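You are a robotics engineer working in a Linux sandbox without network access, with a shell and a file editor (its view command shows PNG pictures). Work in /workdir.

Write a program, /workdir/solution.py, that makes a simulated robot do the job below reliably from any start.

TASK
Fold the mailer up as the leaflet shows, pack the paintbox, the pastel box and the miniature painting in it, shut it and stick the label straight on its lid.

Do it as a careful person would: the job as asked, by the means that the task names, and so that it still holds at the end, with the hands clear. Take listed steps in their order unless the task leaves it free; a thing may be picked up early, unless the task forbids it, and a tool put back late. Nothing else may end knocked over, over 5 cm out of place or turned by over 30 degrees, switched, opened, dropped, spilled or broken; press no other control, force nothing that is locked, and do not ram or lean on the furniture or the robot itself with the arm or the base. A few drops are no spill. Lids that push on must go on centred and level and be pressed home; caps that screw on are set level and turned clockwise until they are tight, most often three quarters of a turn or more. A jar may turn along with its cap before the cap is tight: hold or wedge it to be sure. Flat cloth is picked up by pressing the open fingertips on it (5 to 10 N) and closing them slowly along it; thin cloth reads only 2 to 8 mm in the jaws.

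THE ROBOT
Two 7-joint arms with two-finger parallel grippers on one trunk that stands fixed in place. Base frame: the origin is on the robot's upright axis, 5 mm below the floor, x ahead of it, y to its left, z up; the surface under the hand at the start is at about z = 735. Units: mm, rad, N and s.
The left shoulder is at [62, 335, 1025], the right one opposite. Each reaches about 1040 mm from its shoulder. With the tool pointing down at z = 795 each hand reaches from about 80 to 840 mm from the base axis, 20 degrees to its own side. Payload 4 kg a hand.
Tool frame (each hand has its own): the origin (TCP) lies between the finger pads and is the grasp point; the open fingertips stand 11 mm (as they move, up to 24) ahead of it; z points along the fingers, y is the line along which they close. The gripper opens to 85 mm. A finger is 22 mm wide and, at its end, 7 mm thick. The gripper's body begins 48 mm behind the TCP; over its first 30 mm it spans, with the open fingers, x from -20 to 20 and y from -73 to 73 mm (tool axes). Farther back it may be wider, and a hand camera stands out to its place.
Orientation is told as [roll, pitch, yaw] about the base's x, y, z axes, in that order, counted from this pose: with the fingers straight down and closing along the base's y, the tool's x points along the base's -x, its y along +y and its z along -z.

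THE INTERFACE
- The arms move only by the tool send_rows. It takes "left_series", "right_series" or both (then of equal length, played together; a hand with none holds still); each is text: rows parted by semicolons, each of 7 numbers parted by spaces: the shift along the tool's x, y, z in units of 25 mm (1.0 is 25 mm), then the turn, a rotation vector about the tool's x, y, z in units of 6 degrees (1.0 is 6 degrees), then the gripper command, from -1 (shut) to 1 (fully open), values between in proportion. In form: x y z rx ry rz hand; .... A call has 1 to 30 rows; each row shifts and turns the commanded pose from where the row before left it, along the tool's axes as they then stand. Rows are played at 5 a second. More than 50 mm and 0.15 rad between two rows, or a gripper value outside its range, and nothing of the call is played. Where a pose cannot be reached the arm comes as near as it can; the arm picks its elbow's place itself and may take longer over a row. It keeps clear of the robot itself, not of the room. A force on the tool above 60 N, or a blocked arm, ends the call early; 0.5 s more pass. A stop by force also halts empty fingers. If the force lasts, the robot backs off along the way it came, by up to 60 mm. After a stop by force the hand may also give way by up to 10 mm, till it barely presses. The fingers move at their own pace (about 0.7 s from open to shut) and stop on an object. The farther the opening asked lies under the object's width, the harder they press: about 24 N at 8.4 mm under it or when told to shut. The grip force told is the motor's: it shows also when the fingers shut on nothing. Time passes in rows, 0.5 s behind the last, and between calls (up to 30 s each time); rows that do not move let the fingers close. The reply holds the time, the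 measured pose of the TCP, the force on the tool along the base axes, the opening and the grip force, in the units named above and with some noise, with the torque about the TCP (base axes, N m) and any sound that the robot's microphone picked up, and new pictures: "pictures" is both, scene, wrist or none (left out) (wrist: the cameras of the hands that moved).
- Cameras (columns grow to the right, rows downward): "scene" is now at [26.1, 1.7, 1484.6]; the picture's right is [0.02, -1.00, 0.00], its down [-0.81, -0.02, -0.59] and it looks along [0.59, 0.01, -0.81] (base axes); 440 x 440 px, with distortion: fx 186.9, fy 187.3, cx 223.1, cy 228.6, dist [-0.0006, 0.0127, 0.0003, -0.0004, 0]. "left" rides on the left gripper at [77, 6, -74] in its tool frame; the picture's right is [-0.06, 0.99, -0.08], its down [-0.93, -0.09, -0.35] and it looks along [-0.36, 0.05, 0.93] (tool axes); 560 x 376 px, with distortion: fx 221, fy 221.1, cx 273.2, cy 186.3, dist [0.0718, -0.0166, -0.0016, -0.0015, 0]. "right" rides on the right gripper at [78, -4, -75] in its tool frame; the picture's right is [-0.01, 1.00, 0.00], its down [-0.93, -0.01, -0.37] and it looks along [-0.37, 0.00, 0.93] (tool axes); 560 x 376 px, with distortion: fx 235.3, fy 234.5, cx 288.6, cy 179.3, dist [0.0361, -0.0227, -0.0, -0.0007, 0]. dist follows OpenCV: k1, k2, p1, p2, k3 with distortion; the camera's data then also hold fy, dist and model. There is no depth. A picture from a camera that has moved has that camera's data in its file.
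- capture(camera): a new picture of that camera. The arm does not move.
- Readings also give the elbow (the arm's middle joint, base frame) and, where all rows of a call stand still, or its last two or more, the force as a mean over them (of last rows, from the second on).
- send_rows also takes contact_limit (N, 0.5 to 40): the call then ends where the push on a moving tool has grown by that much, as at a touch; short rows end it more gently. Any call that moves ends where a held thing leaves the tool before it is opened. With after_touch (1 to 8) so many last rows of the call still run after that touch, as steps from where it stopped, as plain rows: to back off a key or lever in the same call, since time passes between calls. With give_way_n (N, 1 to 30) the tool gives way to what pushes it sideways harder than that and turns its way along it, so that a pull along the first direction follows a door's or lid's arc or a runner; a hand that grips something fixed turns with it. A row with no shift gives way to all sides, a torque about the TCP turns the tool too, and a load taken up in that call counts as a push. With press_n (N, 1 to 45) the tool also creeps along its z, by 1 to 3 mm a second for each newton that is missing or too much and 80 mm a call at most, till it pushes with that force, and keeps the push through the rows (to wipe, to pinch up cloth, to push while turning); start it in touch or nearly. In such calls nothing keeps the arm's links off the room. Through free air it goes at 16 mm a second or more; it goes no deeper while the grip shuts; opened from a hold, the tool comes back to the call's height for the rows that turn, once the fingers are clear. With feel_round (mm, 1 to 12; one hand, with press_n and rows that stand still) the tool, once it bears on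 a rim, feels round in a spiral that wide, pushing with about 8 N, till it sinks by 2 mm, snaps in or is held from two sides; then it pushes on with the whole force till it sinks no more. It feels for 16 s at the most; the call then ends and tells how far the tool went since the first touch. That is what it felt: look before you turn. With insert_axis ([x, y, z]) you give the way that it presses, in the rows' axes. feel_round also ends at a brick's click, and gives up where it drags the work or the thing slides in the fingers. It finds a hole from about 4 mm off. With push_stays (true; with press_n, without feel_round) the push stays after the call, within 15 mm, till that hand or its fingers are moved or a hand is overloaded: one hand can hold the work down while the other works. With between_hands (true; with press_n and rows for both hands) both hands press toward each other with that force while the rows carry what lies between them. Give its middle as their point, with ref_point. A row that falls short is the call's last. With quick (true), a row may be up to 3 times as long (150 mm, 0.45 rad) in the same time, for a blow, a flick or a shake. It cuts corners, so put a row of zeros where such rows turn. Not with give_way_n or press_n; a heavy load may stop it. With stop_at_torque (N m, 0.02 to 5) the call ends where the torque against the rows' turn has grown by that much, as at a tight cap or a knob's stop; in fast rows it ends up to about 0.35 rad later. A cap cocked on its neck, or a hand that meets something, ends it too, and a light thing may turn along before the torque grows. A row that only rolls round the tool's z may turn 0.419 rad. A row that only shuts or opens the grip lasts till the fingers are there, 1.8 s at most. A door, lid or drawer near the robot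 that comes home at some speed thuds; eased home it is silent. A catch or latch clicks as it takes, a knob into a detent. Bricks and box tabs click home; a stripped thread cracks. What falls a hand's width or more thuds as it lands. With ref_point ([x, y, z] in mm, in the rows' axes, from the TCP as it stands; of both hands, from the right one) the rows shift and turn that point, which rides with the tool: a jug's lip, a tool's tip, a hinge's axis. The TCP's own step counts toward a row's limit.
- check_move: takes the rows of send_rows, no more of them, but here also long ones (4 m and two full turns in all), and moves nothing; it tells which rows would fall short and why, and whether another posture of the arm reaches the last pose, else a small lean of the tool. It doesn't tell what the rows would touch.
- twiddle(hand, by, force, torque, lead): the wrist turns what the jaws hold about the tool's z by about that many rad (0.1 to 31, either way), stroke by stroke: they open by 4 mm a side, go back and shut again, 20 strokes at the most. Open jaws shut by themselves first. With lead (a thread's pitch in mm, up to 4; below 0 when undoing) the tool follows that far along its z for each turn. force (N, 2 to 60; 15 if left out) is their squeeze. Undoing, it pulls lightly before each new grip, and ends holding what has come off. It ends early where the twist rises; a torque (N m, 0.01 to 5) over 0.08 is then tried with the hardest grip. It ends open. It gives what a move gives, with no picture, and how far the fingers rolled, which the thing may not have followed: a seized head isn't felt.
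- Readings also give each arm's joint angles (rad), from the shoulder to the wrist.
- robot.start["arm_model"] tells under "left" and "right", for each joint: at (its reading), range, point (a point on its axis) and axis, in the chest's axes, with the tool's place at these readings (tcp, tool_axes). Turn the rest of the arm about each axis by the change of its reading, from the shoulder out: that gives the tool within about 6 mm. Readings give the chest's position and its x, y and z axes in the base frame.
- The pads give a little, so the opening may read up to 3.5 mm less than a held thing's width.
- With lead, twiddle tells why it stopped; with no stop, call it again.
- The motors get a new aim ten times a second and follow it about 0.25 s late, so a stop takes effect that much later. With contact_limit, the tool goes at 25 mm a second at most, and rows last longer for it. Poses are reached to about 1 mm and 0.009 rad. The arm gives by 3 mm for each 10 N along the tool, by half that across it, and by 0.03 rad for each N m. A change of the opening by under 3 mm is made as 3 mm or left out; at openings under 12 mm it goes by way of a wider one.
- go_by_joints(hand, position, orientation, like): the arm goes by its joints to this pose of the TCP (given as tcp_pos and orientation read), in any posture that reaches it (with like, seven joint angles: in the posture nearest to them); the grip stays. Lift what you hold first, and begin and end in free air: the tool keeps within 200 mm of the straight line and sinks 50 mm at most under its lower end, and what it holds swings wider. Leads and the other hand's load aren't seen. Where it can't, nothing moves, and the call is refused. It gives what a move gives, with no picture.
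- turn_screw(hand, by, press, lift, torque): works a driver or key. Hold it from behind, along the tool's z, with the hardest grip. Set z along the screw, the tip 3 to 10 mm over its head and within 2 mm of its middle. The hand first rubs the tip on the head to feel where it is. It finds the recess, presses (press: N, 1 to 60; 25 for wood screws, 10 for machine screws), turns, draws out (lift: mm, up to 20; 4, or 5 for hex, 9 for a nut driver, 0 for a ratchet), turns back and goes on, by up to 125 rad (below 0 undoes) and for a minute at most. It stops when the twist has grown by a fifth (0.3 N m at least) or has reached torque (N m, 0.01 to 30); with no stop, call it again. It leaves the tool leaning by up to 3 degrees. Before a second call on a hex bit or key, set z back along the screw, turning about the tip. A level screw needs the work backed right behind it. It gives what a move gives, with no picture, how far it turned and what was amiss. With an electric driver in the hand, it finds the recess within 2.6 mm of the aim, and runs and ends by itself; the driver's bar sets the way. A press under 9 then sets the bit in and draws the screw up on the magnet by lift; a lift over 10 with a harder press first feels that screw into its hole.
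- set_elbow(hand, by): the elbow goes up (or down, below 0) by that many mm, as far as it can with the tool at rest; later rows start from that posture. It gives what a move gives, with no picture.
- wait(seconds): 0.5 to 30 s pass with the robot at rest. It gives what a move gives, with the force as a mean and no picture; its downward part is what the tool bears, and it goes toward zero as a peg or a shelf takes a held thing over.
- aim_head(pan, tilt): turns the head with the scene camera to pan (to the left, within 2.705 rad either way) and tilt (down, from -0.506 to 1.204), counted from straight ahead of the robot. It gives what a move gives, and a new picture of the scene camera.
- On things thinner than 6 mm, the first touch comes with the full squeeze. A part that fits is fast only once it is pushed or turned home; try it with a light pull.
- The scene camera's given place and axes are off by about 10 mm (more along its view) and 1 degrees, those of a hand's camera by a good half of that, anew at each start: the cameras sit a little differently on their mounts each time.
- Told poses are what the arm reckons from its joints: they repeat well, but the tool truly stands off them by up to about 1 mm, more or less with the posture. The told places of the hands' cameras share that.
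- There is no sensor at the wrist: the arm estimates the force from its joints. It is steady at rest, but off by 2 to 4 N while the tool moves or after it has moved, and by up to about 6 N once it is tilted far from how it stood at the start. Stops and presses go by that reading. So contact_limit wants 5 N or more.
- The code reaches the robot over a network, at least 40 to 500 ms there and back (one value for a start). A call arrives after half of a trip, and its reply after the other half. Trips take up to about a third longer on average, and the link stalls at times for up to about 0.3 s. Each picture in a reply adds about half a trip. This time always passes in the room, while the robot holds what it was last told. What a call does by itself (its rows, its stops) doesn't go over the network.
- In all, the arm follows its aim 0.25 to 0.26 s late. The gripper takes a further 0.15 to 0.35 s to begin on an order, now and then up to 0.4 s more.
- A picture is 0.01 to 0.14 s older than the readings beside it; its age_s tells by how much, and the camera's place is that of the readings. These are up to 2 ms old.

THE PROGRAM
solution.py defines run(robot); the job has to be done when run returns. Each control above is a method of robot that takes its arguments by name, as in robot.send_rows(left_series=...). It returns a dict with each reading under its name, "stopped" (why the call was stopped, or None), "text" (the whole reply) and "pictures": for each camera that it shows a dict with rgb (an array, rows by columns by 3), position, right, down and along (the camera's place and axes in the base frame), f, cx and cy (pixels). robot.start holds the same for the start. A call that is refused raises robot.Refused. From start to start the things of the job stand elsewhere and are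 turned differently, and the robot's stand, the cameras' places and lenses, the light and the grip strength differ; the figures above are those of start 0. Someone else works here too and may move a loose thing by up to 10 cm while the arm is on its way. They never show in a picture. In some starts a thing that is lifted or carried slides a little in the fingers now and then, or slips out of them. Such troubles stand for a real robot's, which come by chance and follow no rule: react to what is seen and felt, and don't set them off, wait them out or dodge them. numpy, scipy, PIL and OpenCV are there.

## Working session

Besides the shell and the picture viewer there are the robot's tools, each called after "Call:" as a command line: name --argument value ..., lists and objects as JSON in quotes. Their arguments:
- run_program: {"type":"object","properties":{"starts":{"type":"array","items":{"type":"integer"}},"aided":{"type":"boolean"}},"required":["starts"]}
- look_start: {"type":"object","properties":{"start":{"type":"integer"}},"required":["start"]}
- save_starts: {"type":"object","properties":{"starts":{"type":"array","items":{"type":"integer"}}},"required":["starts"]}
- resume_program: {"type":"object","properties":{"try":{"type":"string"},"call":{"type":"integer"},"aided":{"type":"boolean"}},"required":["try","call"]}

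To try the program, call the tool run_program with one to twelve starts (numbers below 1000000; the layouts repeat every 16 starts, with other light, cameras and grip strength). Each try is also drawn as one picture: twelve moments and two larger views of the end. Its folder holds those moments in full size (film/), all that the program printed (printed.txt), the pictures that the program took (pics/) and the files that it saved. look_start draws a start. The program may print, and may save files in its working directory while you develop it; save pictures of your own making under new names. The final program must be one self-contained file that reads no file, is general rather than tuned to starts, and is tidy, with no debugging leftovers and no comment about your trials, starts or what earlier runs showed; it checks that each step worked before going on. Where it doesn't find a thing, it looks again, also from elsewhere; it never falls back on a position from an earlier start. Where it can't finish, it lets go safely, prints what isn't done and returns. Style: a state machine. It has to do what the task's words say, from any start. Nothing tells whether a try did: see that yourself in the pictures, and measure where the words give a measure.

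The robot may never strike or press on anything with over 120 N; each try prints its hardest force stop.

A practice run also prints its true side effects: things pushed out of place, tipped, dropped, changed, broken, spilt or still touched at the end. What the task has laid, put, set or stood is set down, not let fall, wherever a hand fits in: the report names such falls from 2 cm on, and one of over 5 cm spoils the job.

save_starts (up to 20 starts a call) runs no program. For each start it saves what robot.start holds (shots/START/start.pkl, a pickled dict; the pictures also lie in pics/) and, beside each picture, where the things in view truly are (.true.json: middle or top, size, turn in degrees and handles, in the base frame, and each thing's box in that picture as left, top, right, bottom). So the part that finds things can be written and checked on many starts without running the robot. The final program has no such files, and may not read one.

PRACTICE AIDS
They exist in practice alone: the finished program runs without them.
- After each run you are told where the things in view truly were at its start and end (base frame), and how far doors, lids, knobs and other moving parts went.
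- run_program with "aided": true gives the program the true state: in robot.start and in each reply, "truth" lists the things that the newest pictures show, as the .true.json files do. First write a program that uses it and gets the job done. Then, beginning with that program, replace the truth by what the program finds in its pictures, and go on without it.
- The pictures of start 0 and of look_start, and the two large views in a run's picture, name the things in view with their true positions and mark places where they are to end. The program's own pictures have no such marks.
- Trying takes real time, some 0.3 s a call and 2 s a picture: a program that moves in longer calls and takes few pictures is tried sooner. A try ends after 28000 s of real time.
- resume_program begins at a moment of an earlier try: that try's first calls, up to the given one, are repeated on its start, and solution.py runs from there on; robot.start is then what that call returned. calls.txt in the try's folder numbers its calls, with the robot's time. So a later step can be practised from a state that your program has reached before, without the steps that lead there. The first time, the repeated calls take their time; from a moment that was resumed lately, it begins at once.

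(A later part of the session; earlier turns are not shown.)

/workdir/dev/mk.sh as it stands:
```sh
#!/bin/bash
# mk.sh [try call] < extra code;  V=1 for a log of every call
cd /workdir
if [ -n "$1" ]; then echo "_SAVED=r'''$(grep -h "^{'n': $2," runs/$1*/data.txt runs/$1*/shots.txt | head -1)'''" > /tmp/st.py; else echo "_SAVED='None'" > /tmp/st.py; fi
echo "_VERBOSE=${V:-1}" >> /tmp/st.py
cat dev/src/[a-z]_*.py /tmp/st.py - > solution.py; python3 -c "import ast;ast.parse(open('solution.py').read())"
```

```bash
cd /workdir && sed -n 320,510p dev/src/j_job.py
```

```text
    def calibrate(self):
        """Feel the table's height, and find from pictures of the blank how each camera really sits."""
        scene, views = self.view("scene"), {}
        target = self.mailer.frame.point((0, 70, 0))
        near = self.nearer_side(self.mailer.frame.o)
        for side in (-near, near):
            self.stand_aside(-side)
            views[NAMES[side]] = [self.look(side, target + vec(0, -side * aside, 330), target, heading)
                                  for aside, heading in ((70, -30), (-70, 60), (70, 150))]
        hand, above = self.hands[near], tip_at(self.mailer.frame.o + Z * 35, tool_axes(-Z, near * Y), 0)
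        hand.reach([above.raised(60), above.raised(-60)], self.blocks())
        self.holds[near] = "working"
        hand.move([above], settle=1)
        blank = self.mailer.shifted(0, 0, 0, hand.feel(-Z, 60).lowest - CARD - self.mailer.frame.o[2])
        self.withdraw(near)

        def shape(values):
            for (camera, pictures), error in zip(views.items(), values[3:].reshape(2, 7)):
                self.mounts[camera] = error
                for view in pictures:
                    view.mount(error)
            return blank.shifted(*values[:3])

        def scene_shape(error):
            scene.mount(error)
            return self.mailer

        pictures = sum(views.values(), [])
        self.mailer = shape(fit_edges(pictures, shape, vec(30, 30, 5, *[5, 5, 10, 0.7, 0.7, 0.7, 0.3] * 2), (22, 12, 7, 4, 2.5, 2.5)))
        require(agreement(pictures, self.mailer) > 0.7, "the hand cameras do not agree on the blank")
        self.mounts["scene"] = fit_edges([scene], scene_shape, vec(3, 3, 6, 0.3, 0.3, 0.3, 0.4), (8, 5, 3, 2))
        scene.mount(self.mounts["scene"])
        self.table = find_table(scene, self.mailer)
        self.label = fit_level([scene], find_label(scene, self.mailer, self.table), (8, 8, 4), (3, 2))

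    def plan(self):
        for name in USUAL_HALF:
            self.spot_item(name)
        places = []
        for stage in STAGES:
            near = (places[-1] if places else self.mailer).frame.o
            places.append(choose_place(stage, near, self.hands, self.table, self.fixtures()))
        self.places = places

    def floor_in_use(self):
        return needed_floor(self.mailer.frame, self.places, self.table, self.fixtures())

    def make_room(self):
        floor = self.floor_in_use()
        for side in list(self.carried):
            self.put_aside(side, floor)
        for name in USUAL_HALF:
            if clearance(floor, 0, [self.items[name].block()]).min() < 35:
                self.put_aside(self.pick(name, tool_axes(-Z, X)), floor)

    def straying(self):
        """How far the mailer lies from the place for this stage; under 1 it is there."""
        frame, goal = self.mailer.frame, self.places[self.stage].frame
        return max(length(goal.o - frame.o) / 9, abs(wrapped(goal.yaw - frame.yaw)) / 3)

    def align(self, stage, tolerance=1):
        """Slide the mailer to the place for a stage, a stroke at a time."""
        self.stage, goal = stage, self.places[stage].frame
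        slide = self.tow if self.locked_creases else self.drag_by_flaps if self.mailer.angles else self.drag_blank
        for _ in range(9):
            self.inspect(LEFT if self.locked_creases else self.free_side())
            if self.straying() < tolerance:
                return
            start = self.mailer.frame
            swing = abs(wrapped(goal.yaw - start.yaw))
            stroke = swing / np.ceil(swing / 62 + 1e-6) + 1
            way = sliding_way(start, goal, STAGES[stage], self.table, self.fixtures())
            way = list(takewhile(lambda frame: abs(wrapped(frame.yaw - start.yaw)) < stroke, way))
            slide(way)
            self.mailer = self.mailer._replace(frame=way[-1])
        raise Trouble("the mailer does not slide to where it is needed")

    def drag_blank(self, way):
        """Drag the flat blank by the two opposite spots that suit the arms best."""
        def paths_for(spots):
            return {hand: hand.easiest([[dragging(frame.point(spots[side]), frame.point(spots[-side]), hand.arm.shoulder,
                                                  side * heading + wrapped(frame.yaw - middle_yaw)) for frame in way]
                                        for heading in (30, 90, -30)], self.fixtures()) for side, hand in self.hands.items()}

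        middle_yaw = way[0].yaw + wrapped(way[-1].yaw - way[0].yaw) / 2
        across = unit(np.cross(way[0].o + way[-1].o, Z)) @ turn(Z, middle_yaw)
        pairs = sorted(zip(DRAGGING_SPOTS, np.roll(DRAGGING_SPOTS, 4, 0)), key=lambda pair: unit(pair[1] - pair[0]) @ across)
        self.drag(max((paths_for(dict(zip(SIDES, pair))) for pair in pairs[:2]),
                      key=lambda paths: min(hand.merit(path, self.fixtures()) for hand, path in paths.items())))

    def drag_by_flaps(self, way):
        self.drag({hand: [frame.pose(flap_dragging(side)) for frame in way] for side, hand in self.hands.items()})

    def drag(self, paths):
        """Take the mailer along under two fingertips."""
        for hand in sorted(paths, key=lambda hand: length(hand.pose.p - self.mailer.frame.o)):
            self.withdraw(hand.side)
            hand.reach([paths[hand][0].raised(70), *paths[hand]], self.blocks(), other_stays=False)
        self.holds = dict.fromkeys(SIDES, "working")
        self.rig.play({hand: [path[0].raised(5)] for hand, path in paths.items()})
        pressed = {hand: hand.pressing(path, -18 * Z) for hand, path in paths.items()}
        self.rig.play({hand: path[:1] for hand, path in pressed.items()}, stride=4, settle=1)
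        self.rig.play(pressed, stride=15, settle=2)
        self.rig.play({hand: [hand.pose.opened(0), hand.pose.opened(0).raised(8)] for hand in paths}, stride=6)
        for side in SIDES:
            self.withdraw(side)

    def tow(self, way):
        """Take the mailer along by its right wall."""
        hand, start = self.hands[RIGHT], way[0].inverse()
        self.stand_aside(LEFT)
        towing = [start.times(frame).pose(deep_hold(RIGHT)) for frame in way]
        self.hold(RIGHT, deep_hold(RIGHT), 0, [*towing, towing[-1].raised(-20)])
        hand.move([frame.times(start).pose(hand.aim) for frame in way], stride=15, settle=1)

    # ---- handling the goods

    def pick(self, name, R, onward=lambda side: []):
        """Take up an item with the tool's axes as given in its frame, or half a turn from that; returns the side."""
        item = self.measure_item(name)
        side, width = self.nearer_side(item.frame.o), 2 * item.half[1]
        hand = self.hands[side]
        grips = [item.frame.pose(tip_at((0, 0, 6), turn(Z, yaw) @ R, width)).opened(min(width + 24, 85)) for yaw in (0, 180)]
        grips.sort(key=lambda grip: -grip.R[:, 0] @ hand.aim.R[:, 0])
        path = hand.easiest([[grip.raised(90), grip, grip.raised(120), *onward(side)] for grip in grips], self.fixtures())
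        grip = path[1]
        hand.reach(path if hand.best_ease(path, []) > 0.2 else path[:2], self.blocks())
        self.holds[side] = "gripping"
        hand.move([grip.raised(22)], settle=2)
        require(agreement([self.view(hand.name)], item, tolerance=8) > 0.45, f"the {name} has moved")
        hand.move([grip], stride=5, contact_limit=10)
        require(hand.clasp(width + 3, width - 15), f"the fingers did not get hold of the {name}")
        del self.holds[side], self.items[name]
        hand.load = np.array([(*(item.frame.point((x, 0, 18)) - grip.p) @ grip.R, 30) for x in vec(-1, 0, 1) * (item.half[0] - 18)])
        self.carried[side] = name, item, hand.aim
        hand.move([hand.aim.raised(120)], stride=20)
        self.check_load(side)
        return side

    def check_load(self, side):
        require(not self.hands[side].is_empty, f"the {self.carried[side][0]} slipped out of the fingers")

    def set_down(self, side, pose, spread):
        """Lower what a hand carries until it rests, at about a pose, and let go of it; returns how much higher it rests."""
        hand = self.hands[side]
        hand.move([pose.raised(9)], stride=20, settle=1)
        self.check_load(side)
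        rest = hand.feel(-Z, 45)
        del self.carried[side]
        hand.load, self.holds[side] = NO_LOAD, "working"
        hand.move([rest])
        hand.grip(hand.pose.g + spread)
        return rest.p[2] - pose.p[2]

    def put_aside(self, side, floor):
        hand, (name, item, grip) = self.hands[side], self.carried[side]
        others = self.fixtures() + [other.block() for other in self.items.values()]
        parked = free_spot(item, floor, self.table, others, hand.arm.shoulder)
        pose = grip.moved(parked.frame.o - item.frame.o)
        hand.reach([pose.raised(90), pose], self.blocks())
        self.set_down(side, pose, 22)
        self.items[name] = parked
        self.withdraw(side)

    def pack(self, name):
        """Lay an item on the stack in the middle of the mailer, unless it has slipped into it already."""
        def way_in(side):
            return self.mailer.frame.path(packing(side, name == PAINTBOX, self.stack_height))

        for side in list(self.holds):
            self.inspect(side)
        if name in self.items:
            try:
                self.pick(name, turn(Y, 0 if name == PAINTBOX else 12) @ tool_axes(-Z, X), way_in)
            except Missing:
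                del self.items[name]
        for side in list(self.carried):
            hand = self.hands[side]
            path = [pose.opened(hand.aim.g) for pose in way_in(side)]
            self.stand_aside(-side)
            hand.reach(path, self.blocks())
            hand.move(path[1:-1], stride=20)
            self.stack_height += self.set_down(side, path[-1], 8)
            hand.move([pose.opened(hand.aim.g) for pose in path[-2::-1]], stride=25)
            del self.holds[side]
        require(self.lies_in_mailer(name, self.free_side()), f"the {name} is not to be seen in the mailer")
        self.stack_height += ITEM_HEIGHT

    # ---- folding
```

```bash
cd /workdir && cat dev/src/z_dev.py; cat dev/s.sh dev/l.sh dev/g.sh; V=1 dev/mk.sh </dev/null; wc solution.py; pgrep -af dry2
```

```text
# DEV
import sys as _sys, time as _time, traceback as _tb
array = np.array
_LOG = open('log.txt', 'w'); _DATA = open('data.txt', 'w'); _SHOTS = open('shots.txt', 'w')
np.set_printoptions(precision=1, suppress=True, linewidth=250); inf = np.inf
def _repr(x):
    with np.printoptions(precision=12, threshold=10**6, linewidth=10**6): return ' '.join(repr(x).split())
def log(*a): print(*a, file=_LOG, flush=True)
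def _short(n): return ''.join(w[0] for w in n.split()[1:]).upper()
def _mine(k):
    if isinstance(k, str): return _short('m ' + k)
    return NAMES[k[1]][0].upper() + (k[2][0].upper() + 'E' if k[0] == EAR else 'LW' if k[0] == WING else _short('m ' + k[0]))
class _Spy:
    def __init__(s, robot):
        s.robot, s.Refused, s.start, s.n, s.job, s.t0, s.truth, s.t = robot, robot.Refused, dict(robot.start), 0, None, _time.time(), {}, 0
    def __getattr__(s, name):
        def call(**k):
            try: r = getattr(s.robot, name)(**k)
            except s.Refused as e: log('   refused', name, e); raise
            s.n += 1; s.t = r.get('t', s.t)
            extra = [l for l in r['text'].split('\n') if not l.startswith(('t:', 'left_', 'right_', 'chest', 'head', 'taken', 'stops so')) and 'joints allow' not in l]
            if extra: log('   #', s.n, extra)
            if name == 'capture':
                s.truth = {t['name']: t for t in r.get('truth', [])}
                print(_repr(dict(n=s.n, camera=k['camera'], truth=s.truth, **s.snapshot())), file=_SHOTS, flush=True)
            elif _VERBOSE and s.job and getattr(s.job, 'mailer', None):
                j = s.job; j.rig.readings.update(r); f = j.mailer.frame; fr = _sys._getframe(); who = []
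                while fr:
                    if isinstance(fr.f_locals.get('self'), Job): who.append('%s:%d' % (fr.f_code.co_name, fr.f_lineno))
                    fr = fr.f_back
                log('    .%d t%.0f %s %s' % (s.n, s.t, name[0], (who + ['-'])[0]), *['%s%s F%s g%.1f s%.2f' % (h.name[0], f.local(h.pose.tip), (h.read('force') @ f.R).round().astype(int), h.pose.g, h.arm.slack(h.joints)) for h in j.hands.values() if h.name + '_series' in k or k.get('hand') == h.name])
            return r
        return call
    def snapshot(s):
        j = s.job
        return dict(job={k: v for k, v in j.__dict__.items() if k not in ('rig', 'hands')}, aims={k: (h.aim, h.load.tolist()) for k, h in j.hands.items()},
                    readings={k: v for k, v in j.rig.readings.items() if k.startswith(('left_', 'right_', 'chest', 'arm_model'))})
    def compare(s, tag=''):
        m = s.job.mailer; T = s.truth; true = {_short(n): v['now'] for n, v in T.items() if 'now' in v}; mine = {_mine(k): v for k, v in m.angles.items()}
        t = ' '.join('%s=%.0f%s' % (k, mine.get(k, 0), '(%.0f)' % true[k] if k in true else '') for k in sorted({*true, *mine}) if (abs(mine.get(k, 0)) > 1.5 or abs(true.get(k, 0)) > 1.5) and k not in map(_mine, s.job.locked_creases))
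        e = 'err%s %.1f tilt%d' % (m.frame.local(vec(*T['mailer']['centre'])) - Z * 1.5, wrapped(T['mailer']['yaw'] - m.frame.yaw), T['mailer']['tilt']) if 'mailer' in T else ''
        t += ''.join(' %s%s y%.0f t%d' % (k[:3], m.frame.local(vec(*T[k]['centre'])).round().astype(int), wrapped(T[k]['yaw'] - m.frame.yaw), T[k]['tilt']) for k in (*USUAL_HALF, 'label') if k in T and length(m.frame.local(vec(*T[k]['centre']))) < 130)
        log('  ', tag, '#%d' % s.n, m.frame.o[:2].round(), '%.1f' % m.frame.yaw, e, t)
def print(*a, **k):
    import builtins
    if 'file' in k: builtins.print(*a, **k)
    else: log('!!', ' '.join(map(str, a))[:200])
class _Stop(Exception): pass
_UNTIL = None; _TRUE = False; _FROM = None
def _main(job, saved):
    step, inspect = job.step, job.inspect; skip = [_FROM or saved and saved['state']]
    def step2(state):
        if skip[0] and state.name != skip[0]: return
        skip[0] = None
        print(_repr(dict(n=spy.n, state=state.name, **spy.snapshot())), file=_DATA, flush=True)
        log('==', state.name, '#%d t%.0f cpu%.0f' % (spy.n, spy.t, _time.process_time()))
        if state.name == _UNTIL: raise _Stop
        step(state)
        if state.name == 'PLAN': log('  ', *['%.2f %s %.0f s%d' % (p.merit, p.frame.o, p.frame.yaw, p.side) for p in job.places])
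    def inspect2(*a, **k):
        inspect(*a, **k); spy.compare('I a%.2f' % agreement(spy.views, job.mailer)); T = spy.truth
        if _TRUE and 'mailer' in T:
            true = {_short(n): v['now'] for n, v in T.items() if 'now' in v}
            job.mailer = Mailer(level_frame(*T['mailer']['centre'][:2], job.mailer.frame.o[2], T['mailer']['yaw']), {**job.mailer.angles, **{k: true[_mine(k)] for k in PANELS if _mine(k) in true}})
        return spy.views
    mv = job.mailer_views
    def mv2(*a, **k): spy.views = mv(*a, **k); return spy.views
    Job.step, Job.inspect, Job.mailer_views = staticmethod(step2), staticmethod(inspect2), staticmethod(mv2)
    try: job.run()
    except _Stop: pass
def run(robot):
    global spy
    spy = _Spy(robot); saved = eval(_SAVED)
    if saved: spy.start = {**saved['readings'], **{k: v for k, v in spy.start.items() if k != 'arm_model'}}; spy.n = saved['n']
    job = spy.job = Job(spy)
    if saved:
        job.__dict__.update(saved['job'])
        for k, (aim, load) in saved['aims'].items(): job.hands[k].aim, job.hands[k].load = aim, np.array(load).reshape(-1, 4)
    try: _main(job, saved)
    except Exception: log(_tb.format_exc())
    log('end #%d t%.0f real %.0f..%.0f cpu %.0f' % (spy.n, spy.t, spy.t0 % 1e5, _time.time() % 1e5, _time.process_time()))
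#!/bin/bash
# s.sh NNN : troubles and ends of all starts of a run
for d in /workdir/runs/$1_*; do echo "## ${d##*/}"; grep -v '^    \.' $d/log.txt | awk '/^==/{s=$2" "$3} /^!!|refused|Error/{print s": "$0} /^end/{print s" | "$0}' | sed 's/!! Trouble while[^:]*://' | cut -c1-${W:-150} | uniq; done
#!/bin/bash
# l.sh RUN FROMSTATE TOSTATE : state log
grep -v '^    \.' /workdir/runs/$1/log.txt | awk -v a="== $2" -v b="== $3" 'index($0,a)==1{p=1} index($0,b)==1{exit} p' | sed 's/  */ /g;s/\[ /[/g;s/ tilt0//;s/ cpu.*//;s/\.\]/]/;s/\. / /;s/!! Trouble while[^:]*:/!!/' | ( [ -z "$E" ] && sed 's/err\[[^]]*\] [-0-9.]*//' || cat ) | cut -c1-${W:-200}
#!/bin/bash
# g.sh RUN FROM TO : verbose log lines
awk -v a=$2 -v b=$3 '/^    \./{n=substr($1,2)+0} n>=a&&n<=b' /workdir/runs/$1/log.txt | sed 's/  */ /g;s/\[ /[/g;s/\. \]/]/g;s/\. / /g' | cut -c1-${W:-170}
  2414  13253 115854 solution.py
```

Call:
run_program --starts '[87,88,90,91,93,94,96,98,99,100,101,102]' --aided true

```text
start 87: the program ran to its end; ended at 2019 s after 965 calls; force stops 0; side effects: none; picture: runs/066_start87/film.png
truly, at the start (base frame, mm): mailer middle [411.0, -88.0, 730.0], turned -134.0 degrees; paintbox middle [462.0, 171.0, 736.0], turned 9.0 degrees; mailer inside top [414.0, -91.0, 731.0], turned -134.0 degrees; pastel box middle [421.0, 272.0, 736.0], turned 104.0 degrees; miniature painting middle [624.0, 126.0, 736.0], turned -55.0 degrees; label middle [409.0, -492.0, 803.0], turned -88.0 degrees; mailer lid middle [543.0, -216.0, 730.0], turned to -0.0 degrees (shut 90.0, open 0.0); mailer back wall middle [478.0, -152.0, 730.0], turned to -0.0 degrees (shut 90.0, open 0.0); mailer right lid wing middle [464.0, -297.0, 730.0], turned to 0.0 degrees (shut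 90.0, open 0.0); mailer right back ear middle [393.0, -238.0, 730.0], turned to 0.0 degrees (shut 90.0, open 0.0); mailer tuck flap middle [606.0, -276.0, 730.0], turned to -0.0 degrees (shut 90.0, open 0.0); mailer left lid wing middle [622.0, -134.0, 730.0], turned to 0.0 degrees (shut 90.0, open 0.0); mailer left back ear middle [560.0, -65.0, 730.0], turned to 0.0 degrees (shut 90.0, open 0.0); mailer right outer wall middle [318.0, -184.0, 730.0], turned to -0.0 degrees (shut 90.0, open 0.0); mailer right wall top middle [292.0, -212.0, 730.0], turned to -0.0 degrees (shut 90.0, open 0.0); mailer left inner wall middle [557.0, 63.0, 730.0], turned to 0.0 degrees (shut 90.0, open 0.0)
truly, at the end (base frame, mm): label middle [513.0, 43.0, 799.0], turned -71.0 degrees; label feeder middle [445.0, -491.0, 766.0], turned -88.0 degrees
truly, parts that move: mailer lid turns from 90 (shut) to 0 (open) degrees: -0 at the start, -4 to 91.4 on the way, 91.4 at the end; mailer back wall turns from 90 (shut) to 0 (open) degrees: -0 at the start, -0 to 147.8 on the way, 90.9 at the end; mailer right lid wing turns from 90 (shut) to 0 (open) degrees: 0 at the start, 0 to 154.7 on the way, 91.3 at the end; mailer right back ear turns from 90 (shut) to 0 (open) degrees: 0 at the start, -27.8 to 158.9 on the way, 89.5 at the end; mailer tuck flap turns from 90 (shut) to 0 (open) degrees: -0 at the start, -0 to 107.3 on the way, 88.2 at the end; mailer left lid wing turns from 90 (shut) to 0 (open) degrees: 0 at the start, 0 to 156.9 on the way, 93.2 at the end; mailer left back ear turns from 90 (shut) to 0 (open) degrees: 0 at the start, -27.8 to 153.8 on the way, 89.5 at the end; mailer right outer wall turns from 90 (shut) to 0 (open) degrees: -0 at the start, -0 to 90.3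 on the way, 89.6 at the end

start 88: the program ran to its end; ended at 1836 s after 1029 calls; force stops 0; side effects: none; picture: runs/066_start88/film.png
truly, at the start (base frame, mm): mailer middle [593.0, -53.0, 729.0], turned 77.0 degrees; paintbox middle [591.0, 326.0, 736.0], turned 116.0 degrees; mailer inside top [589.0, -52.0, 731.0], turned 77.0 degrees; pastel box middle [499.0, 313.0, 736.0], turned 12.0 degrees; miniature painting middle [400.0, 242.0, 736.0], turned -96.0 degrees; label middle [569.0, -365.0, 803.0], turned -92.0 degrees; mailer left back ear middle [477.0, -149.0, 729.0], turned to 0.0 degrees (shut 90.0, open 0.0); mailer left outer wall middle [562.0, -183.0, 729.0], turned to -0.0 degrees (shut 90.0, open 0.0); mailer back wall middle [503.0, -31.0, 729.0], turned to -0.0 degrees (shut 90.0, open 0.0); mailer left wall top middle [553.0, -220.0, 729.0], turned to 0.0 degrees (shut 90.0, open 0.0); mailer left inner wall middle [545.0, -257.0, 729.0], turned to 0.0 degrees (shut 90.0, open 0.0); mailer left lid wing middle [389.0, -120.0, 729.0], turned to 0.0 degrees (shut 90.0, open 0.0); mailer left front ear middle [654.0, -191.0, 729.0], turned to -0.0 degrees (shut 90.0, open 0.0); mailer lid middle [415.0, -10.0, 729.0], turned to -0.0 degrees (shut 90.0, open 0.0); mailer front wall middle [683.0, -74.0, 729.0], turned to 0.0 degrees (shut 90.0, open 0.0); mailer right back ear middle [533.0, 86.0, 729.0], turned to 0.0 degrees (shut 90.0, open 0.0)
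truly, at the end (base frame, mm): mailer middle [507.0, 60.0, 729.0], turned -74.0 degrees; miniature painting middle [214.0, -21.0, 54.0], turned -109.0 degrees; label middle [512.0, 37.0, 799.0], turned -74.0 degrees
truly, parts that move: mailer left back ear turns from 90 (shut) to 0 (open) degrees: 0 at the start, -27.8 to 151.3 on the way, 89.5 at the end; mailer left outer wall turns from 90 (shut) to 0 (open) degrees: -0 at the start, -0 to 90.3 on the way, 89.7 at the end; mailer back wall turns from 90 (shut) to 0 (open) degrees: -0 at the start, -0 to 148.3 on the way, 90.9 at the end; mailer left wall top turns from 90 (shut) to 0 (open) degrees: 0 at the start, -0.2 to 99.2 on the way, 82.3 at the end; mailer left inner wall turns from 90 (shut) to 0 (open) degrees: 0 at the start, 0 to 109.7 on the way, 97.1 at the end; mailer left lid wing turns from 90 (shut) to 0 (open) degrees: 0 at the start, 0 to 156.8 on the way, 93.1 at the end; mailer left front ear turns from 90 (shut) to 0 (open) degrees: -0 at the start, -21 to 155.7 on the way, 89.5 at the end; mailer lid turns from 90 (shut) to 0 (open) degrees: -0 at the start, -3.5 to 91.5 on the way, 91.5 at the end

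start 90: the program ran to its end; ended at 2183 s after 995 calls; force stops 0; side effects: none; picture: runs/066_start90/film.png
truly, at the start (base frame, mm): mailer middle [509.0, -20.0, 725.0], turned -126.0 degrees; paintbox middle [496.0, 319.0, 732.0], turned 173.0 degrees; mailer inside top [513.0, -23.0, 727.0], turned -126.0 degrees; pastel box middle [610.0, 398.0, 731.0], turned 58.0 degrees; miniature painting middle [427.0, 216.0, 732.0], turned 166.0 degrees; label middle [702.0, -356.0, 799.0], turned -75.0 degrees; mailer right back ear middle [513.0, -172.0, 725.0], turned to 0.0 degrees (shut 90.0, open 0.0); mailer right lid wing middle [592.0, -219.0, 725.0], turned to 0.0 degrees (shut 90.0, open 0.0); mailer right outer wall middle [432.0, -129.0, 725.0], turned to -0.0 degrees (shut 90.0, open 0.0); mailer right wall top middle [409.0, -160.0, 725.0], turned to 0.0 degrees (shut 90.0, open 0.0); mailer back wall middle [585.0, -74.0, 725.0], turned to -0.0 degrees (shut 90.0, open 0.0); mailer right inner wall middle [387.0, -191.0, 725.0], turned to 0.0 degrees (shut 90.0, open 0.0); mailer lid middle [658.0, -127.0, 725.0], turned to -0.0 degrees (shut 90.0, open 0.0); mailer right front ear middle [365.0, -65.0, 725.0], turned to -0.0 degrees (shut 90.0, open 0.0); mailer left front ear middle [506.0, 131.0, 725.0], turned to -0.0 degrees (shut 90.0, open 0.0); mailer tuck flap middle [729.0, -178.0, 725.0], turned to -0.0 degrees (shut 90.0, open 0.0)
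truly, at the end (base frame, mm): label middle [511.0, 33.0, 795.0], turned -73.0 degrees
truly, parts that move: mailer right back ear turns from 90 (shut) to 0 (open) degrees: 0 at the start, -26.5 to 155.6 on the way, 89.5 at the end; mailer right lid wing turns from 90 (shut) to 0 (open) degrees: 0 at the start, 0 to 155 on the way, 91.5 at the end; mailer right outer wall turns from 90 (shut) to 0 (open) degrees: -0 at the start, -0 to 90.3 on the way, 89.6 at the end; mailer right wall top turns from 90 (shut) to 0 (open) degrees: 0 at the start, -0.4 to 98.9 on the way, 92.4 at the end; mailer back wall turns from 90 (shut) to 0 (open) degrees: -0 at the start, -0 to 147.3 on the way, 90.9 at the end; mailer right inner wall turns from 90 (shut) to 0 (open) degrees: 0 at the start, 0 to 110.5 on the way, 87 at the end; mailer lid turns from 90 (shut) to 0 (open) degrees: -0 at the start, -3.2 to 91.5 on the way, 91.5 at the end; mailer right front ear turns from 90 (shut) to 0 (open) degrees: -0 at the start, -21.6 to 154.2 on the way, 89.5 at the end

start 91: the program ran to its end; ended at 2068 s after 995 calls; force stops 0; side effects: none; picture: runs/066_start91/film.png
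truly, at the start (base frame, mm): mailer middle [428.0, -232.0, 741.0], turned 30.0 degrees; paintbox middle [681.0, 187.0, 748.0], turned -80.0 degrees; mailer inside top [426.0, -229.0, 743.0], turned 30.0 degrees; pastel box middle [644.0, 45.0, 748.0], turned -7.0 degrees; miniature painting middle [436.0, 155.0, 748.0], turned -22.0 degrees; label middle [259.0, -492.0, 815.0], turned -109.0 degrees; mailer front wall middle [474.0, -312.0, 741.0], turned to 0.0 degrees (shut 90.0, open 0.0); mailer left front ear middle [369.0, -372.0, 741.0], turned to -0.0 degrees (shut 90.0, open 0.0); mailer right front ear middle [578.0, -251.0, 741.0], turned to -0.0 degrees (shut 90.0, open 0.0); mailer right lid wing middle [434.0, -17.0, 741.0], turned to 0.0 degrees (shut 90.0, open 0.0); mailer left outer wall middle [313.0, -299.0, 741.0], turned to -0.0 degrees (shut 90.0, open 0.0); mailer right outer wall middle [544.0, -165.0, 741.0], turned to -0.0 degrees (shut 90.0, open 0.0); mailer back wall middle [382.0, -152.0, 741.0], turned to -0.0 degrees (shut 90.0, open 0.0); mailer left wall top middle [279.0, -318.0, 741.0], turned to -0.0 degrees (shut 90.0, open 0.0); mailer right wall top middle [577.0, -146.0, 741.0], turned to 0.0 degrees (shut 90.0, open 0.0); mailer left back ear middle [278.0, -214.0, 741.0], turned to 0.0 degrees (shut 90.0, open 0.0)
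truly, at the end (base frame, mm): mailer middle [507.0, 93.0, 741.0], turned -72.0 degrees; label middle [259.0, -492.0, 815.0], turned -109.0 degrees; label feeder middle [292.0, -503.0, 777.0], turned -109.0 degrees
truly, parts that move: mailer front wall turns from 90 (shut) to 0 (open) degrees: 0 at the start, 0 to 146.7 on the way, 89.3 at the end; mailer left front ear turns from 90 (shut) to 0 (open) degrees: -0 at the start, -23.5 to 155 on the way, 89.5 at the end; mailer right front ear turns from 90 (shut) to 0 (open) degrees: -0 at the start, -23.5 to 152.7 on the way, 89.5 at the end; mailer right lid wing turns from 90 (shut) to 0 (open) degrees: 0 at the start, 0 to 154.1 on the way, 91.4 at the end; mailer left outer wall turns from 90 (shut) to 0 (open) degrees: -0 at the start, -0.9 to 90.3 on the way, 89.7 at the end; mailer right outer wall turns from 90 (shut) to 0 (open) degrees: -0 at the start, -0 to 90.3 on the way, 89.6 at the end; mailer back wall turns from 90 (shut) to 0 (open) degrees: -0 at the start, -0 to 148.3 on the way, 91.1 at the end; mailer left wall top turns from 90 (shut) to 0 (open) degrees: -0 at the start, -0.3 to 99.2 on the way, 82.3 at the end

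start 93: the program ran to its end; ended at 1865 s after 941 calls; force stops 0; side effects: none; picture: runs/066_start93/film.png
truly, at the start (base frame, mm): mailer middle [481.0, -44.0, 729.0], turned -90.0 degrees; paintbox middle [386.0, 335.0, 735.0], turned 157.0 degrees; mailer inside top [485.0, -44.0, 731.0], turned -90.0 degrees; pastel box middle [543.0, 290.0, 736.0], turned 163.0 degrees; miniature painting middle [665.0, 156.0, 735.0], turned -76.0 degrees; label middle [646.0, -337.0, 803.0], turned -49.0 degrees; mailer left inner wall middle [481.0, 166.0, 729.0], turned to 0.0 degrees (shut 90.0, open 0.0); mailer right outer wall middle [481.0, -177.0, 729.0], turned to -0.0 degrees (shut 90.0, open 0.0); mailer right front ear middle [390.0, -164.0, 729.0], turned to -0.0 degrees (shut 90.0, open 0.0); mailer left wall top middle [481.0, 128.0, 729.0], turned to 0.0 degrees (shut 90.0, open 0.0); mailer right wall top middle [481.0, -215.0, 729.0], turned to 0.0 degrees (shut 90.0, open 0.0); mailer front wall middle [389.0, -44.0, 729.0], turned to 0.0 degrees (shut 90.0, open 0.0); leaflet middle [825.0, 358.0, 860.0], turned -90.0 degrees; mailer right inner wall middle [481.0, -253.0, 729.0], turned to 0.0 degrees (shut 90.0, open 0.0); mailer right back ear middle [572.0, -164.0, 729.0], turned to 0.0 degrees (shut 90.0, open 0.0); mailer back wall middle [574.0, -43.0, 729.0], turned to -0.0 degrees (shut 90.0, open 0.0)
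truly, at the end (base frame, mm): mailer middle [505.0, 58.0, 729.0], turned -74.0 degrees; label middle [500.0, 32.0, 799.0], turned -73.0 degrees
truly, parts that move: mailer left inner wall turns from 90 (shut) to 0 (open) degrees: 0 at the start, 0 to 108.9 on the way, 92.5 at the end; mailer right outer wall turns from 90 (shut) to 0 (open) degrees: -0 at the start, -0 to 90.3 on the way, 89.6 at the end; mailer right front ear turns from 90 (shut) to 0 (open) degrees: -0 at the start, -20.5 to 154 on the way, 89.5 at the end; mailer left wall top turns from 90 (shut) to 0 (open) degrees: 0 at the start, -0.2 to 99.1 on the way, 86.9 at the end; mailer right wall top turns from 90 (shut) to 0 (open) degrees: 0 at the start, -0.1 to 98.9 on the way, 92.5 at the end; mailer front wall turns from 90 (shut) to 0 (open) degrees: 0 at the start, 0 to 145.5 on the way, 89.5 at the end; mailer right inner wall turns from 90 (shut) to 0 (open) degrees: 0 at the start, 0 to 109.2 on the way, 87 at the end; mailer right back ear turns from 90 (shut) to 0 (open) degrees: 0 at the start, -27.8 to 155.9 on the way, 89.5 at the end

start 94: the program ran to its end; ended at 2210 s after 1082 calls; force stops 0; side effects: none; picture: runs/066_start94/film.png
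truly, at the start (base frame, mm): mailer middle [499.0, 38.0, 731.0], turned -89.0 degrees; paintbox middle [554.0, 481.0, 737.0], turned 165.0 degrees; mailer inside top [503.0, 38.0, 732.0], turned -89.0 degrees; pastel box middle [639.0, 267.0, 737.0], turned 90.0 degrees; miniature painting middle [419.0, 342.0, 738.0], turned 105.0 degrees; label middle [488.0, -299.0, 804.0], turned -98.0 degrees; mailer right wall top middle [502.0, -134.0, 731.0], turned to 0.0 degrees (shut 90.0, open 0.0); mailer right outer wall middle [502.0, -95.0, 731.0], turned to -0.0 degrees (shut 90.0, open 0.0); mailer right inner wall middle [503.0, -171.0, 731.0], turned to 0.0 degrees (shut 90.0, open 0.0); mailer right back ear middle [593.0, -81.0, 731.0], turned to 0.0 degrees (shut 90.0, open 0.0); mailer right front ear middle [410.0, -84.0, 731.0], turned to -0.0 degrees (shut 90.0, open 0.0); label feeder middle [523.0, -304.0, 767.0], turned -98.0 degrees; mailer right lid wing middle [685.0, -71.0, 731.0], turned to 0.0 degrees (shut 90.0, open 0.0); mailer back wall middle [592.0, 40.0, 731.0], turned to -0.0 degrees (shut 90.0, open 0.0); mailer front wall middle [407.0, 36.0, 731.0], turned to 0.0 degrees (shut 90.0, open 0.0); mailer left inner wall middle [495.0, 248.0, 731.0], turned to 0.0 degrees (shut 90.0, open 0.0)
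truly, at the end (base frame, mm): mailer middle [601.0, 41.0, 731.0], turned -90.0 degrees; label middle [488.0, -299.0, 804.0], turned -98.0 degrees
truly, parts that move: mailer right wall top turns from 90 (shut) to 0 (open) degrees: 0 at the start, -0.1 to 98.8 on the way, 92.6 at the end; mailer right outer wall turns from 90 (shut) to 0 (open) degrees: -0 at the start, -0 to 90.4 on the way, 89.6 at the end; mailer right inner wall turns from 90 (shut) to 0 (open) degrees: 0 at the start, 0 to 109.5 on the way, 86.8 at the end; mailer right back ear turns from 90 (shut) to 0 (open) degrees: 0 at the start, -24.4 to 159.2 on the way, 89.5 at the end; mailer right front ear turns from 90 (shut) to 0 (open) degrees: -0 at the start, -24.8 to 154.5 on the way, 89.5 at the end; mailer right lid wing turns from 90 (shut) to 0 (open) degrees: 0 at the start, 0 to 155.9 on the way, 92.2 at the end; mailer back wall turns from 90 (shut) to 0 (open) degrees: -0 at the start, -0 to 146.6 on the way, 91.1 at the end; mailer front wall turns from 90 (shut) to 0 (open) degrees: 0 at the start, 0 to 147.1 on the way, 90.9 at the end

start 96: the program ran to its end; ended at 1713 s after 924 calls; force stops 0; side effects: none; picture: runs/066_start96/film.png
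truly, at the start (base frame, mm): mailer middle [557.0, 91.0, 737.0], turned -127.0 degrees; paintbox middle [356.0, 318.0, 744.0], turned 103.0 degrees; mailer inside top [560.0, 89.0, 738.0], turned -127.0 degrees; pastel box middle [559.0, 418.0, 743.0], turned 17.0 degrees; miniature painting middle [462.0, 380.0, 743.0], turned 172.0 degrees; label middle [511.0, -239.0, 810.0], turned -100.0 degrees; mailer right front ear middle [411.0, 51.0, 737.0], turned to -0.0 degrees (shut 90.0, open 0.0); mailer right inner wall middle [430.0, -75.0, 737.0], turned to 0.0 degrees (shut 90.0, open 0.0); mailer right wall top middle [453.0, -45.0, 737.0], turned to 0.0 degrees (shut 90.0, open 0.0); mailer right outer wall middle [476.0, -15.0, 737.0], turned to -0.0 degrees (shut 90.0, open 0.0); mailer right back ear middle [556.0, -60.0, 737.0], turned to 0.0 degrees (shut 90.0, open 0.0); mailer front wall middle [484.0, 147.0, 737.0], turned to 0.0 degrees (shut 90.0, open 0.0); mailer left front ear middle [558.0, 242.0, 737.0], turned to -0.0 degrees (shut 90.0, open 0.0); label feeder middle [546.0, -245.0, 773.0], turned -100.0 degrees; mailer back wall middle [631.0, 35.0, 737.0], turned to -0.0 degrees (shut 90.0, open 0.0); mailer right lid wing middle [634.0, -110.0, 737.0], turned to 0.0 degrees (shut 90.0, open 0.0)
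truly, at the end (base frame, mm): label middle [469.0, 6.0, 806.0], turned -82.0 degrees
truly, parts that move: mailer right front ear turns from 90 (shut) to 0 (open) degrees: -0 at the start, -22.5 to 154.7 on the way, 89.5 at the end; mailer right inner wall turns from 90 (shut) to 0 (open) degrees: 0 at the start, 0 to 110.3 on the way, 86.5 at the end; mailer right wall top turns from 90 (shut) to 0 (open) degrees: 0 at the start, -0.2 to 98.6 on the way, 92.9 at the end; mailer right outer wall turns from 90 (shut) to 0 (open) degrees: -0 at the start, -0 to 90.4 on the way, 89.6 at the end; mailer right back ear turns from 90 (shut) to 0 (open) degrees: 0 at the start, -26.7 to 157.8 on the way, 89.5 at the end; mailer front wall turns from 90 (shut) to 0 (open) degrees: 0 at the start, 0 to 146.2 on the way, 89.4 at the end; mailer left front ear turns from 90 (shut) to 0 (open) degrees: -0 at the start, -22.5 to 151.7 on the way, 89.5 at the end; mailer back wall turns from 90 (shut) to 0 (open) degrees: -0 at the start, -0 to 147.4 on the way, 90.9 at the end

start 98: the program ran to its end; ended at 2172 s after 1165 calls; force stops 0; side effects: none; picture: runs/066_start98/film.png
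truly, at the start (base frame, mm): mailer middle [590.0, 252.0, 733.0], turned -180.0 degrees; paintbox middle [557.0, 462.0, 739.0], turned 157.0 degrees; mailer inside top [590.0, 248.0, 734.0], turned -180.0 degrees; pastel box middle [395.0, 534.0, 740.0], turned -127.0 degrees; miniature painting middle [398.0, 388.0, 740.0], turned -76.0 degrees; label middle [476.0, -143.0, 806.0], turned -75.0 degrees; mailer right lid wing middle [478.0, 68.0, 733.0], turned to 0.0 degrees (shut 90.0, open 0.0); label feeder middle [511.0, -134.0, 769.0], turned -75.0 degrees; mailer right back ear middle [470.0, 160.0, 733.0], turned to 0.0 degrees (shut 90.0, open 0.0); mailer tuck flap middle [591.0, -19.0, 733.0], turned to -0.0 degrees (shut 90.0, open 0.0); mailer lid middle [591.0, 68.0, 733.0], turned to -0.0 degrees (shut 90.0, open 0.0); mailer right inner wall middle [381.0, 251.0, 733.0], turned to 0.0 degrees (shut 90.0, open 0.0); mailer right wall top middle [418.0, 251.0, 733.0], turned to 0.0 degrees (shut 90.0, open 0.0); mailer right outer wall middle [457.0, 251.0, 733.0], turned to -0.0 degrees (shut 90.0, open 0.0); mailer back wall middle [591.0, 159.0, 733.0], turned to -0.0 degrees (shut 90.0, open 0.0); mailer right front ear middle [469.0, 343.0, 733.0], turned to -0.0 degrees (shut 90.0, open 0.0)
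truly, at the end (base frame, mm): label middle [523.0, 168.0, 802.0], turned -73.0 degrees
truly, parts that move: mailer right lid wing turns from 90 (shut) to 0 (open) degrees: 0 at the start, 0 to 154.6 on the way, 90.2 at the end; mailer right back ear turns from 90 (shut) to 0 (open) degrees: 0 at the start, -27.8 to 157.4 on the way, 89.5 at the end; mailer tuck flap turns from 90 (shut) to 0 (open) degrees: -0 at the start, -0.4 to 106 on the way, 88.2 at the end; mailer lid turns from 90 (shut) to 0 (open) degrees: -0 at the start, -3.6 to 91.4 on the way, 91.4 at the end; mailer right inner wall turns from 90 (shut) to 0 (open) degrees: 0 at the start, 0 to 111 on the way, 85.8 at the end; mailer right wall top turns from 90 (shut) to 0 (open) degrees: 0 at the start, -0.4 to 98.9 on the way, 93.6 at the end; mailer right outer wall turns from 90 (shut) to 0 (open) degrees: -0 at the start, -0.1 to 90.3 on the way, 89.6 at the end; mailer back wall turns from 90 (shut) to 0 (open) degrees: -0 at the start, -0 to 148.2 on the way, 91 at the end

start 99: the program ran to its end; ended at 1815 s after 955 calls; force stops 0; side effects: none; picture: runs/066_start99/film.png
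truly, at the start (base frame, mm): mailer middle [561.0, 174.0, 723.0], turned -163.0 degrees; paintbox middle [544.0, 476.0, 730.0], turned 152.0 degrees; mailer inside top [562.0, 170.0, 725.0], turned -163.0 degrees; pastel box middle [413.0, 433.0, 731.0], turned 105.0 degrees; miniature painting middle [598.0, 377.0, 729.0], turned -157.0 degrees; label middle [653.0, -235.0, 797.0], turned -75.0 degrees; mailer right lid wing middle [506.0, -34.0, 723.0], turned to 0.0 degrees (shut 90.0, open 0.0); mailer right back ear middle [472.0, 52.0, 723.0], turned to 0.0 degrees (shut 90.0, open 0.0); mailer lid middle [614.0, -2.0, 723.0], turned to -0.0 degrees (shut 90.0, open 0.0); mailer right wall top middle [397.0, 124.0, 723.0], turned to -0.0 degrees (shut 90.0, open 0.0); mailer right outer wall middle [433.0, 135.0, 723.0], turned to -0.0 degrees (shut 90.0, open 0.0); mailer back wall middle [588.0, 85.0, 723.0], turned to -0.0 degrees (shut 90.0, open 0.0); mailer tuck flap middle [639.0, -85.0, 723.0], turned to -0.0 degrees (shut 90.0, open 0.0); mailer right inner wall middle [360.0, 113.0, 723.0], turned to -0.0 degrees (shut 90.0, open 0.0); leaflet middle [839.0, 564.0, 855.0], turned -70.0 degrees; label feeder middle [687.0, -226.0, 759.0], turned -75.0 degrees
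truly, at the end (base frame, mm): label middle [513.0, 34.0, 793.0], turned -72.0 degrees
truly, parts that move: mailer right lid wing turns from 90 (shut) to 0 (open) degrees: 0 at the start, 0 to 155.3 on the way, 91.9 at the end; mailer right back ear turns from 90 (shut) to 0 (open) degrees: 0 at the start, -27.8 to 153.1 on the way, 89.5 at the end; mailer lid turns from 90 (shut) to 0 (open) degrees: -0 at the start, -2.9 to 91.5 on the way, 91.5 at the end; mailer right wall top turns from 90 (shut) to 0 (open) degrees: -0 at the start, -0.4 to 98.9 on the way, 92 at the end; mailer right outer wall turns from 90 (shut) to 0 (open) degrees: -0 at the start, -0 to 90.3 on the way, 89.6 at the end; mailer back wall turns from 90 (shut) to 0 (open) degrees: -0 at the start, -0 to 148.2 on the way, 90.9 at the end; mailer tuck flap turns from 90 (shut) to 0 (open) degrees: -0 at the start, -0 to 108.2 on the way, 88.1 at the end; mailer right inner wall turns from 90 (shut) to 0 (open) degrees: -0 at the start, -0 to 110.8 on the way, 87.4 at the end

start 100: the program ran to its end; ended at 1734 s after 909 calls; force stops 0; side effects: none; picture: runs/066_start100/film.png
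truly, at the start (base frame, mm): mailer middle [439.0, 205.0, 722.0], turned -91.0 degrees; paintbox middle [556.0, 453.0, 728.0], turned 136.0 degrees; mailer inside top [443.0, 205.0, 723.0], turned -91.0 degrees; pastel box middle [394.0, 545.0, 728.0], turned 140.0 degrees; miniature painting middle [306.0, 395.0, 728.0], turned 142.0 degrees; label middle [600.0, -216.0, 795.0], turned -78.0 degrees; mailer right front ear middle [346.0, 86.0, 722.0], turned to -0.0 degrees (shut 90.0, open 0.0); mailer right outer wall middle [437.0, 71.0, 722.0], turned to -0.0 degrees (shut 90.0, open 0.0); mailer right wall top middle [436.0, 33.0, 722.0], turned to 0.0 degrees (shut 90.0, open 0.0); mailer right inner wall middle [436.0, -5.0, 722.0], turned to 0.0 degrees (shut 90.0, open 0.0); mailer front wall middle [346.0, 206.0, 722.0], turned to 0.0 degrees (shut 90.0, open 0.0); mailer right back ear middle [528.0, 83.0, 722.0], turned to 0.0 degrees (shut 90.0, open 0.0); mailer back wall middle [531.0, 204.0, 722.0], turned to -0.0 degrees (shut 90.0, open 0.0); mailer right lid wing middle [620.0, 89.0, 722.0], turned to 0.0 degrees (shut 90.0, open 0.0); mailer left inner wall middle [441.0, 414.0, 722.0], turned to 0.0 degrees (shut 90.0, open 0.0); mailer left front ear middle [349.0, 327.0, 722.0], turned to -0.0 degrees (shut 90.0, open 0.0)
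truly, at the end (base frame, mm): label middle [514.0, 36.0, 791.0], turned -74.0 degrees
truly, parts that move: mailer right front ear turns from 90 (shut) to 0 (open) degrees: -0 at the start, -22.4 to 154.6 on the way, 89.5 at the end; mailer right outer wall turns from 90 (shut) to 0 (open) degrees: -0 at the start, -0 to 90.3 on the way, 89.6 at the end; mailer right wall top turns from 90 (shut) to 0 (open) degrees: 0 at the start, -0.5 to 98.8 on the way, 87.2 at the end; mailer right inner wall turns from 90 (shut) to 0 (open) degrees: 0 at the start, 0 to 110.5 on the way, 92.2 at the end; mailer front wall turns from 90 (shut) to 0 (open) degrees: 0 at the start, 0 to 146.2 on the way, 89.4 at the end; mailer right back ear turns from 90 (shut) to 0 (open) degrees: 0 at the start, -27.7 to 157.5 on the way, 89.5 at the end; mailer back wall turns from 90 (shut) to 0 (open) degrees: -0 at the start, -0 to 147.7 on the way, 90.9 at the end; mailer right lid wing turns from 90 (shut) to 0 (open) degrees: 0 at the start, 0 to 156 on the way, 92 at the end

start 101: the program ran to its end; ended at 1736 s after 868 calls; force stops 0; side effects: none; picture: runs/066_start101/film.png
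truly, at the start (base frame, mm): mailer middle [535.0, 22.0, 739.0], turned -95.0 degrees; paintbox middle [368.0, 270.0, 745.0], turned 91.0 degrees; mailer inside top [539.0, 21.0, 740.0], turned -95.0 degrees; pastel box middle [536.0, 298.0, 745.0], turned -179.0 degrees; miniature painting middle [442.0, 503.0, 745.0], turned 52.0 degrees; label middle [305.0, -342.0, 812.0], turned -97.0 degrees; mailer right front ear middle [433.0, -91.0, 739.0], turned to -0.0 degrees (shut 90.0, open 0.0); mailer right outer wall middle [523.0, -111.0, 739.0], turned to -0.0 degrees (shut 90.0, open 0.0); mailer front wall middle [443.0, 29.0, 739.0], turned to 0.0 degrees (shut 90.0, open 0.0); mailer right wall top middle [520.0, -150.0, 739.0], turned to 0.0 degrees (shut 90.0, open 0.0); mailer right inner wall middle [517.0, -187.0, 739.0], turned to 0.0 degrees (shut 90.0, open 0.0); mailer right back ear middle [615.0, -106.0, 739.0], turned to 0.0 degrees (shut 90.0, open 0.0); mailer back wall middle [627.0, 14.0, 739.0], turned to -0.0 degrees (shut 90.0, open 0.0); mailer left front ear middle [454.0, 149.0, 739.0], turned to -0.0 degrees (shut 90.0, open 0.0); mailer left inner wall middle [552.0, 230.0, 739.0], turned to 0.0 degrees (shut 90.0, open 0.0); mailer left outer wall middle [546.0, 155.0, 739.0], turned to -0.0 degrees (shut 90.0, open 0.0)
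truly, at the end (base frame, mm): label middle [527.0, -22.0, 808.0], turned -73.0 degrees
truly, parts that move: mailer right front ear turns from 90 (shut) to 0 (open) degrees: -0 at the start, -20.8 to 153.9 on the way, 89.5 at the end; mailer right outer wall turns from 90 (shut) to 0 (open) degrees: -0 at the start, -0 to 90.3 on the way, 89.6 at the end; mailer front wall turns from 90 (shut) to 0 (open) degrees: 0 at the start, 0 to 145.5 on the way, 89.4 at the end; mailer right wall top turns from 90 (shut) to 0 (open) degrees: 0 at the start, 0 to 98.8 on the way, 92.7 at the end; mailer right inner wall turns from 90 (shut) to 0 (open) degrees: 0 at the start, 0 to 110.2 on the way, 86.7 at the end; mailer right back ear turns from 90 (shut) to 0 (open) degrees: 0 at the start, -27.4 to 156.4 on the way, 89.5 at the end; mailer back wall turns from 90 (shut) to 0 (open) degrees: -0 at the start, -0 to 147.6 on the way, 90.9 at the end; mailer left front ear turns from 90 (shut) to 0 (open) degrees: -0 at the start, -20.8 to 146.8 on the way, 89.5 at the end

start 102: the program ran to its end; ended at 1981 s after 1062 calls; force stops 0; side effects: none; picture: runs/066_start102/film.png
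truly, at the start (base frame, mm): mailer middle [544.0, -17.0, 722.0], turned 30.0 degrees; paintbox middle [325.0, 456.0, 729.0], turned 131.0 degrees; mailer inside top [542.0, -13.0, 724.0], turned 30.0 degrees; pastel box middle [488.0, 319.0, 728.0], turned 54.0 degrees; miniature painting middle [631.0, 293.0, 729.0], turned -132.0 degrees; label middle [312.0, -288.0, 796.0], turned -116.0 degrees; mailer front wall middle [590.0, -97.0, 722.0], turned to 0.0 degrees (shut 90.0, open 0.0); mailer left front ear middle [484.0, -156.0, 722.0], turned to -0.0 degrees (shut 90.0, open 0.0); mailer left outer wall middle [428.0, -83.0, 722.0], turned to -0.0 degrees (shut 90.0, open 0.0); mailer left wall top middle [395.0, -102.0, 722.0], turned to 0.0 degrees (shut 90.0, open 0.0); mailer left inner wall middle [362.0, -120.0, 722.0], turned to 0.0 degrees (shut 90.0, open 0.0); mailer right front ear middle [694.0, -37.0, 722.0], turned to -0.0 degrees (shut 90.0, open 0.0); mailer left back ear middle [394.0, 3.0, 722.0], turned to 0.0 degrees (shut 90.0, open 0.0); mailer back wall middle [498.0, 64.0, 722.0], turned to -0.0 degrees (shut 90.0, open 0.0); mailer right outer wall middle [660.0, 49.0, 722.0], turned to -0.0 degrees (shut 90.0, open 0.0); mailer tuck flap middle [410.0, 218.0, 722.0], turned to -0.0 degrees (shut 90.0, open 0.0)
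truly, at the end (base frame, mm): mailer middle [525.0, 133.0, 722.0], turned -83.0 degrees; label middle [524.0, 119.0, 834.0], turned -78.0 degrees
truly, parts that move: mailer front wall turns from 90 (shut) to 0 (open) degrees: 0 at the start, 0 to 146.5 on the way, 90.9 at the end; mailer left front ear turns from 90 (shut) to 0 (open) degrees: -0 at the start, -23.1 to 154.3 on the way, 89.5 at the end; mailer left outer wall turns from 90 (shut) to 0 (open) degrees: -0 at the start, -1.3 to 90.3 on the way, 89.7 at the end; mailer left wall top turns from 90 (shut) to 0 (open) degrees: 0 at the start, -0.3 to 99.3 on the way, 82.6 at the end; mailer left inner wall turns from 90 (shut) to 0 (open) degrees: 0 at the start, 0 to 110 on the way, 96.7 at the end; mailer right front ear turns from 90 (shut) to 0 (open) degrees: -0 at the start, -23.1 to 154.7 on the way, 89.5 at the end; mailer left back ear turns from 90 (shut) to 0 (open) degrees: 0 at the start, -28 to 153.1 on the way, 89.5 at the end; mailer back wall turns from 90 (shut) to 0 (open) degrees: -0 at the start, -0 to 148.4 on the way, 91.1 at the end
```

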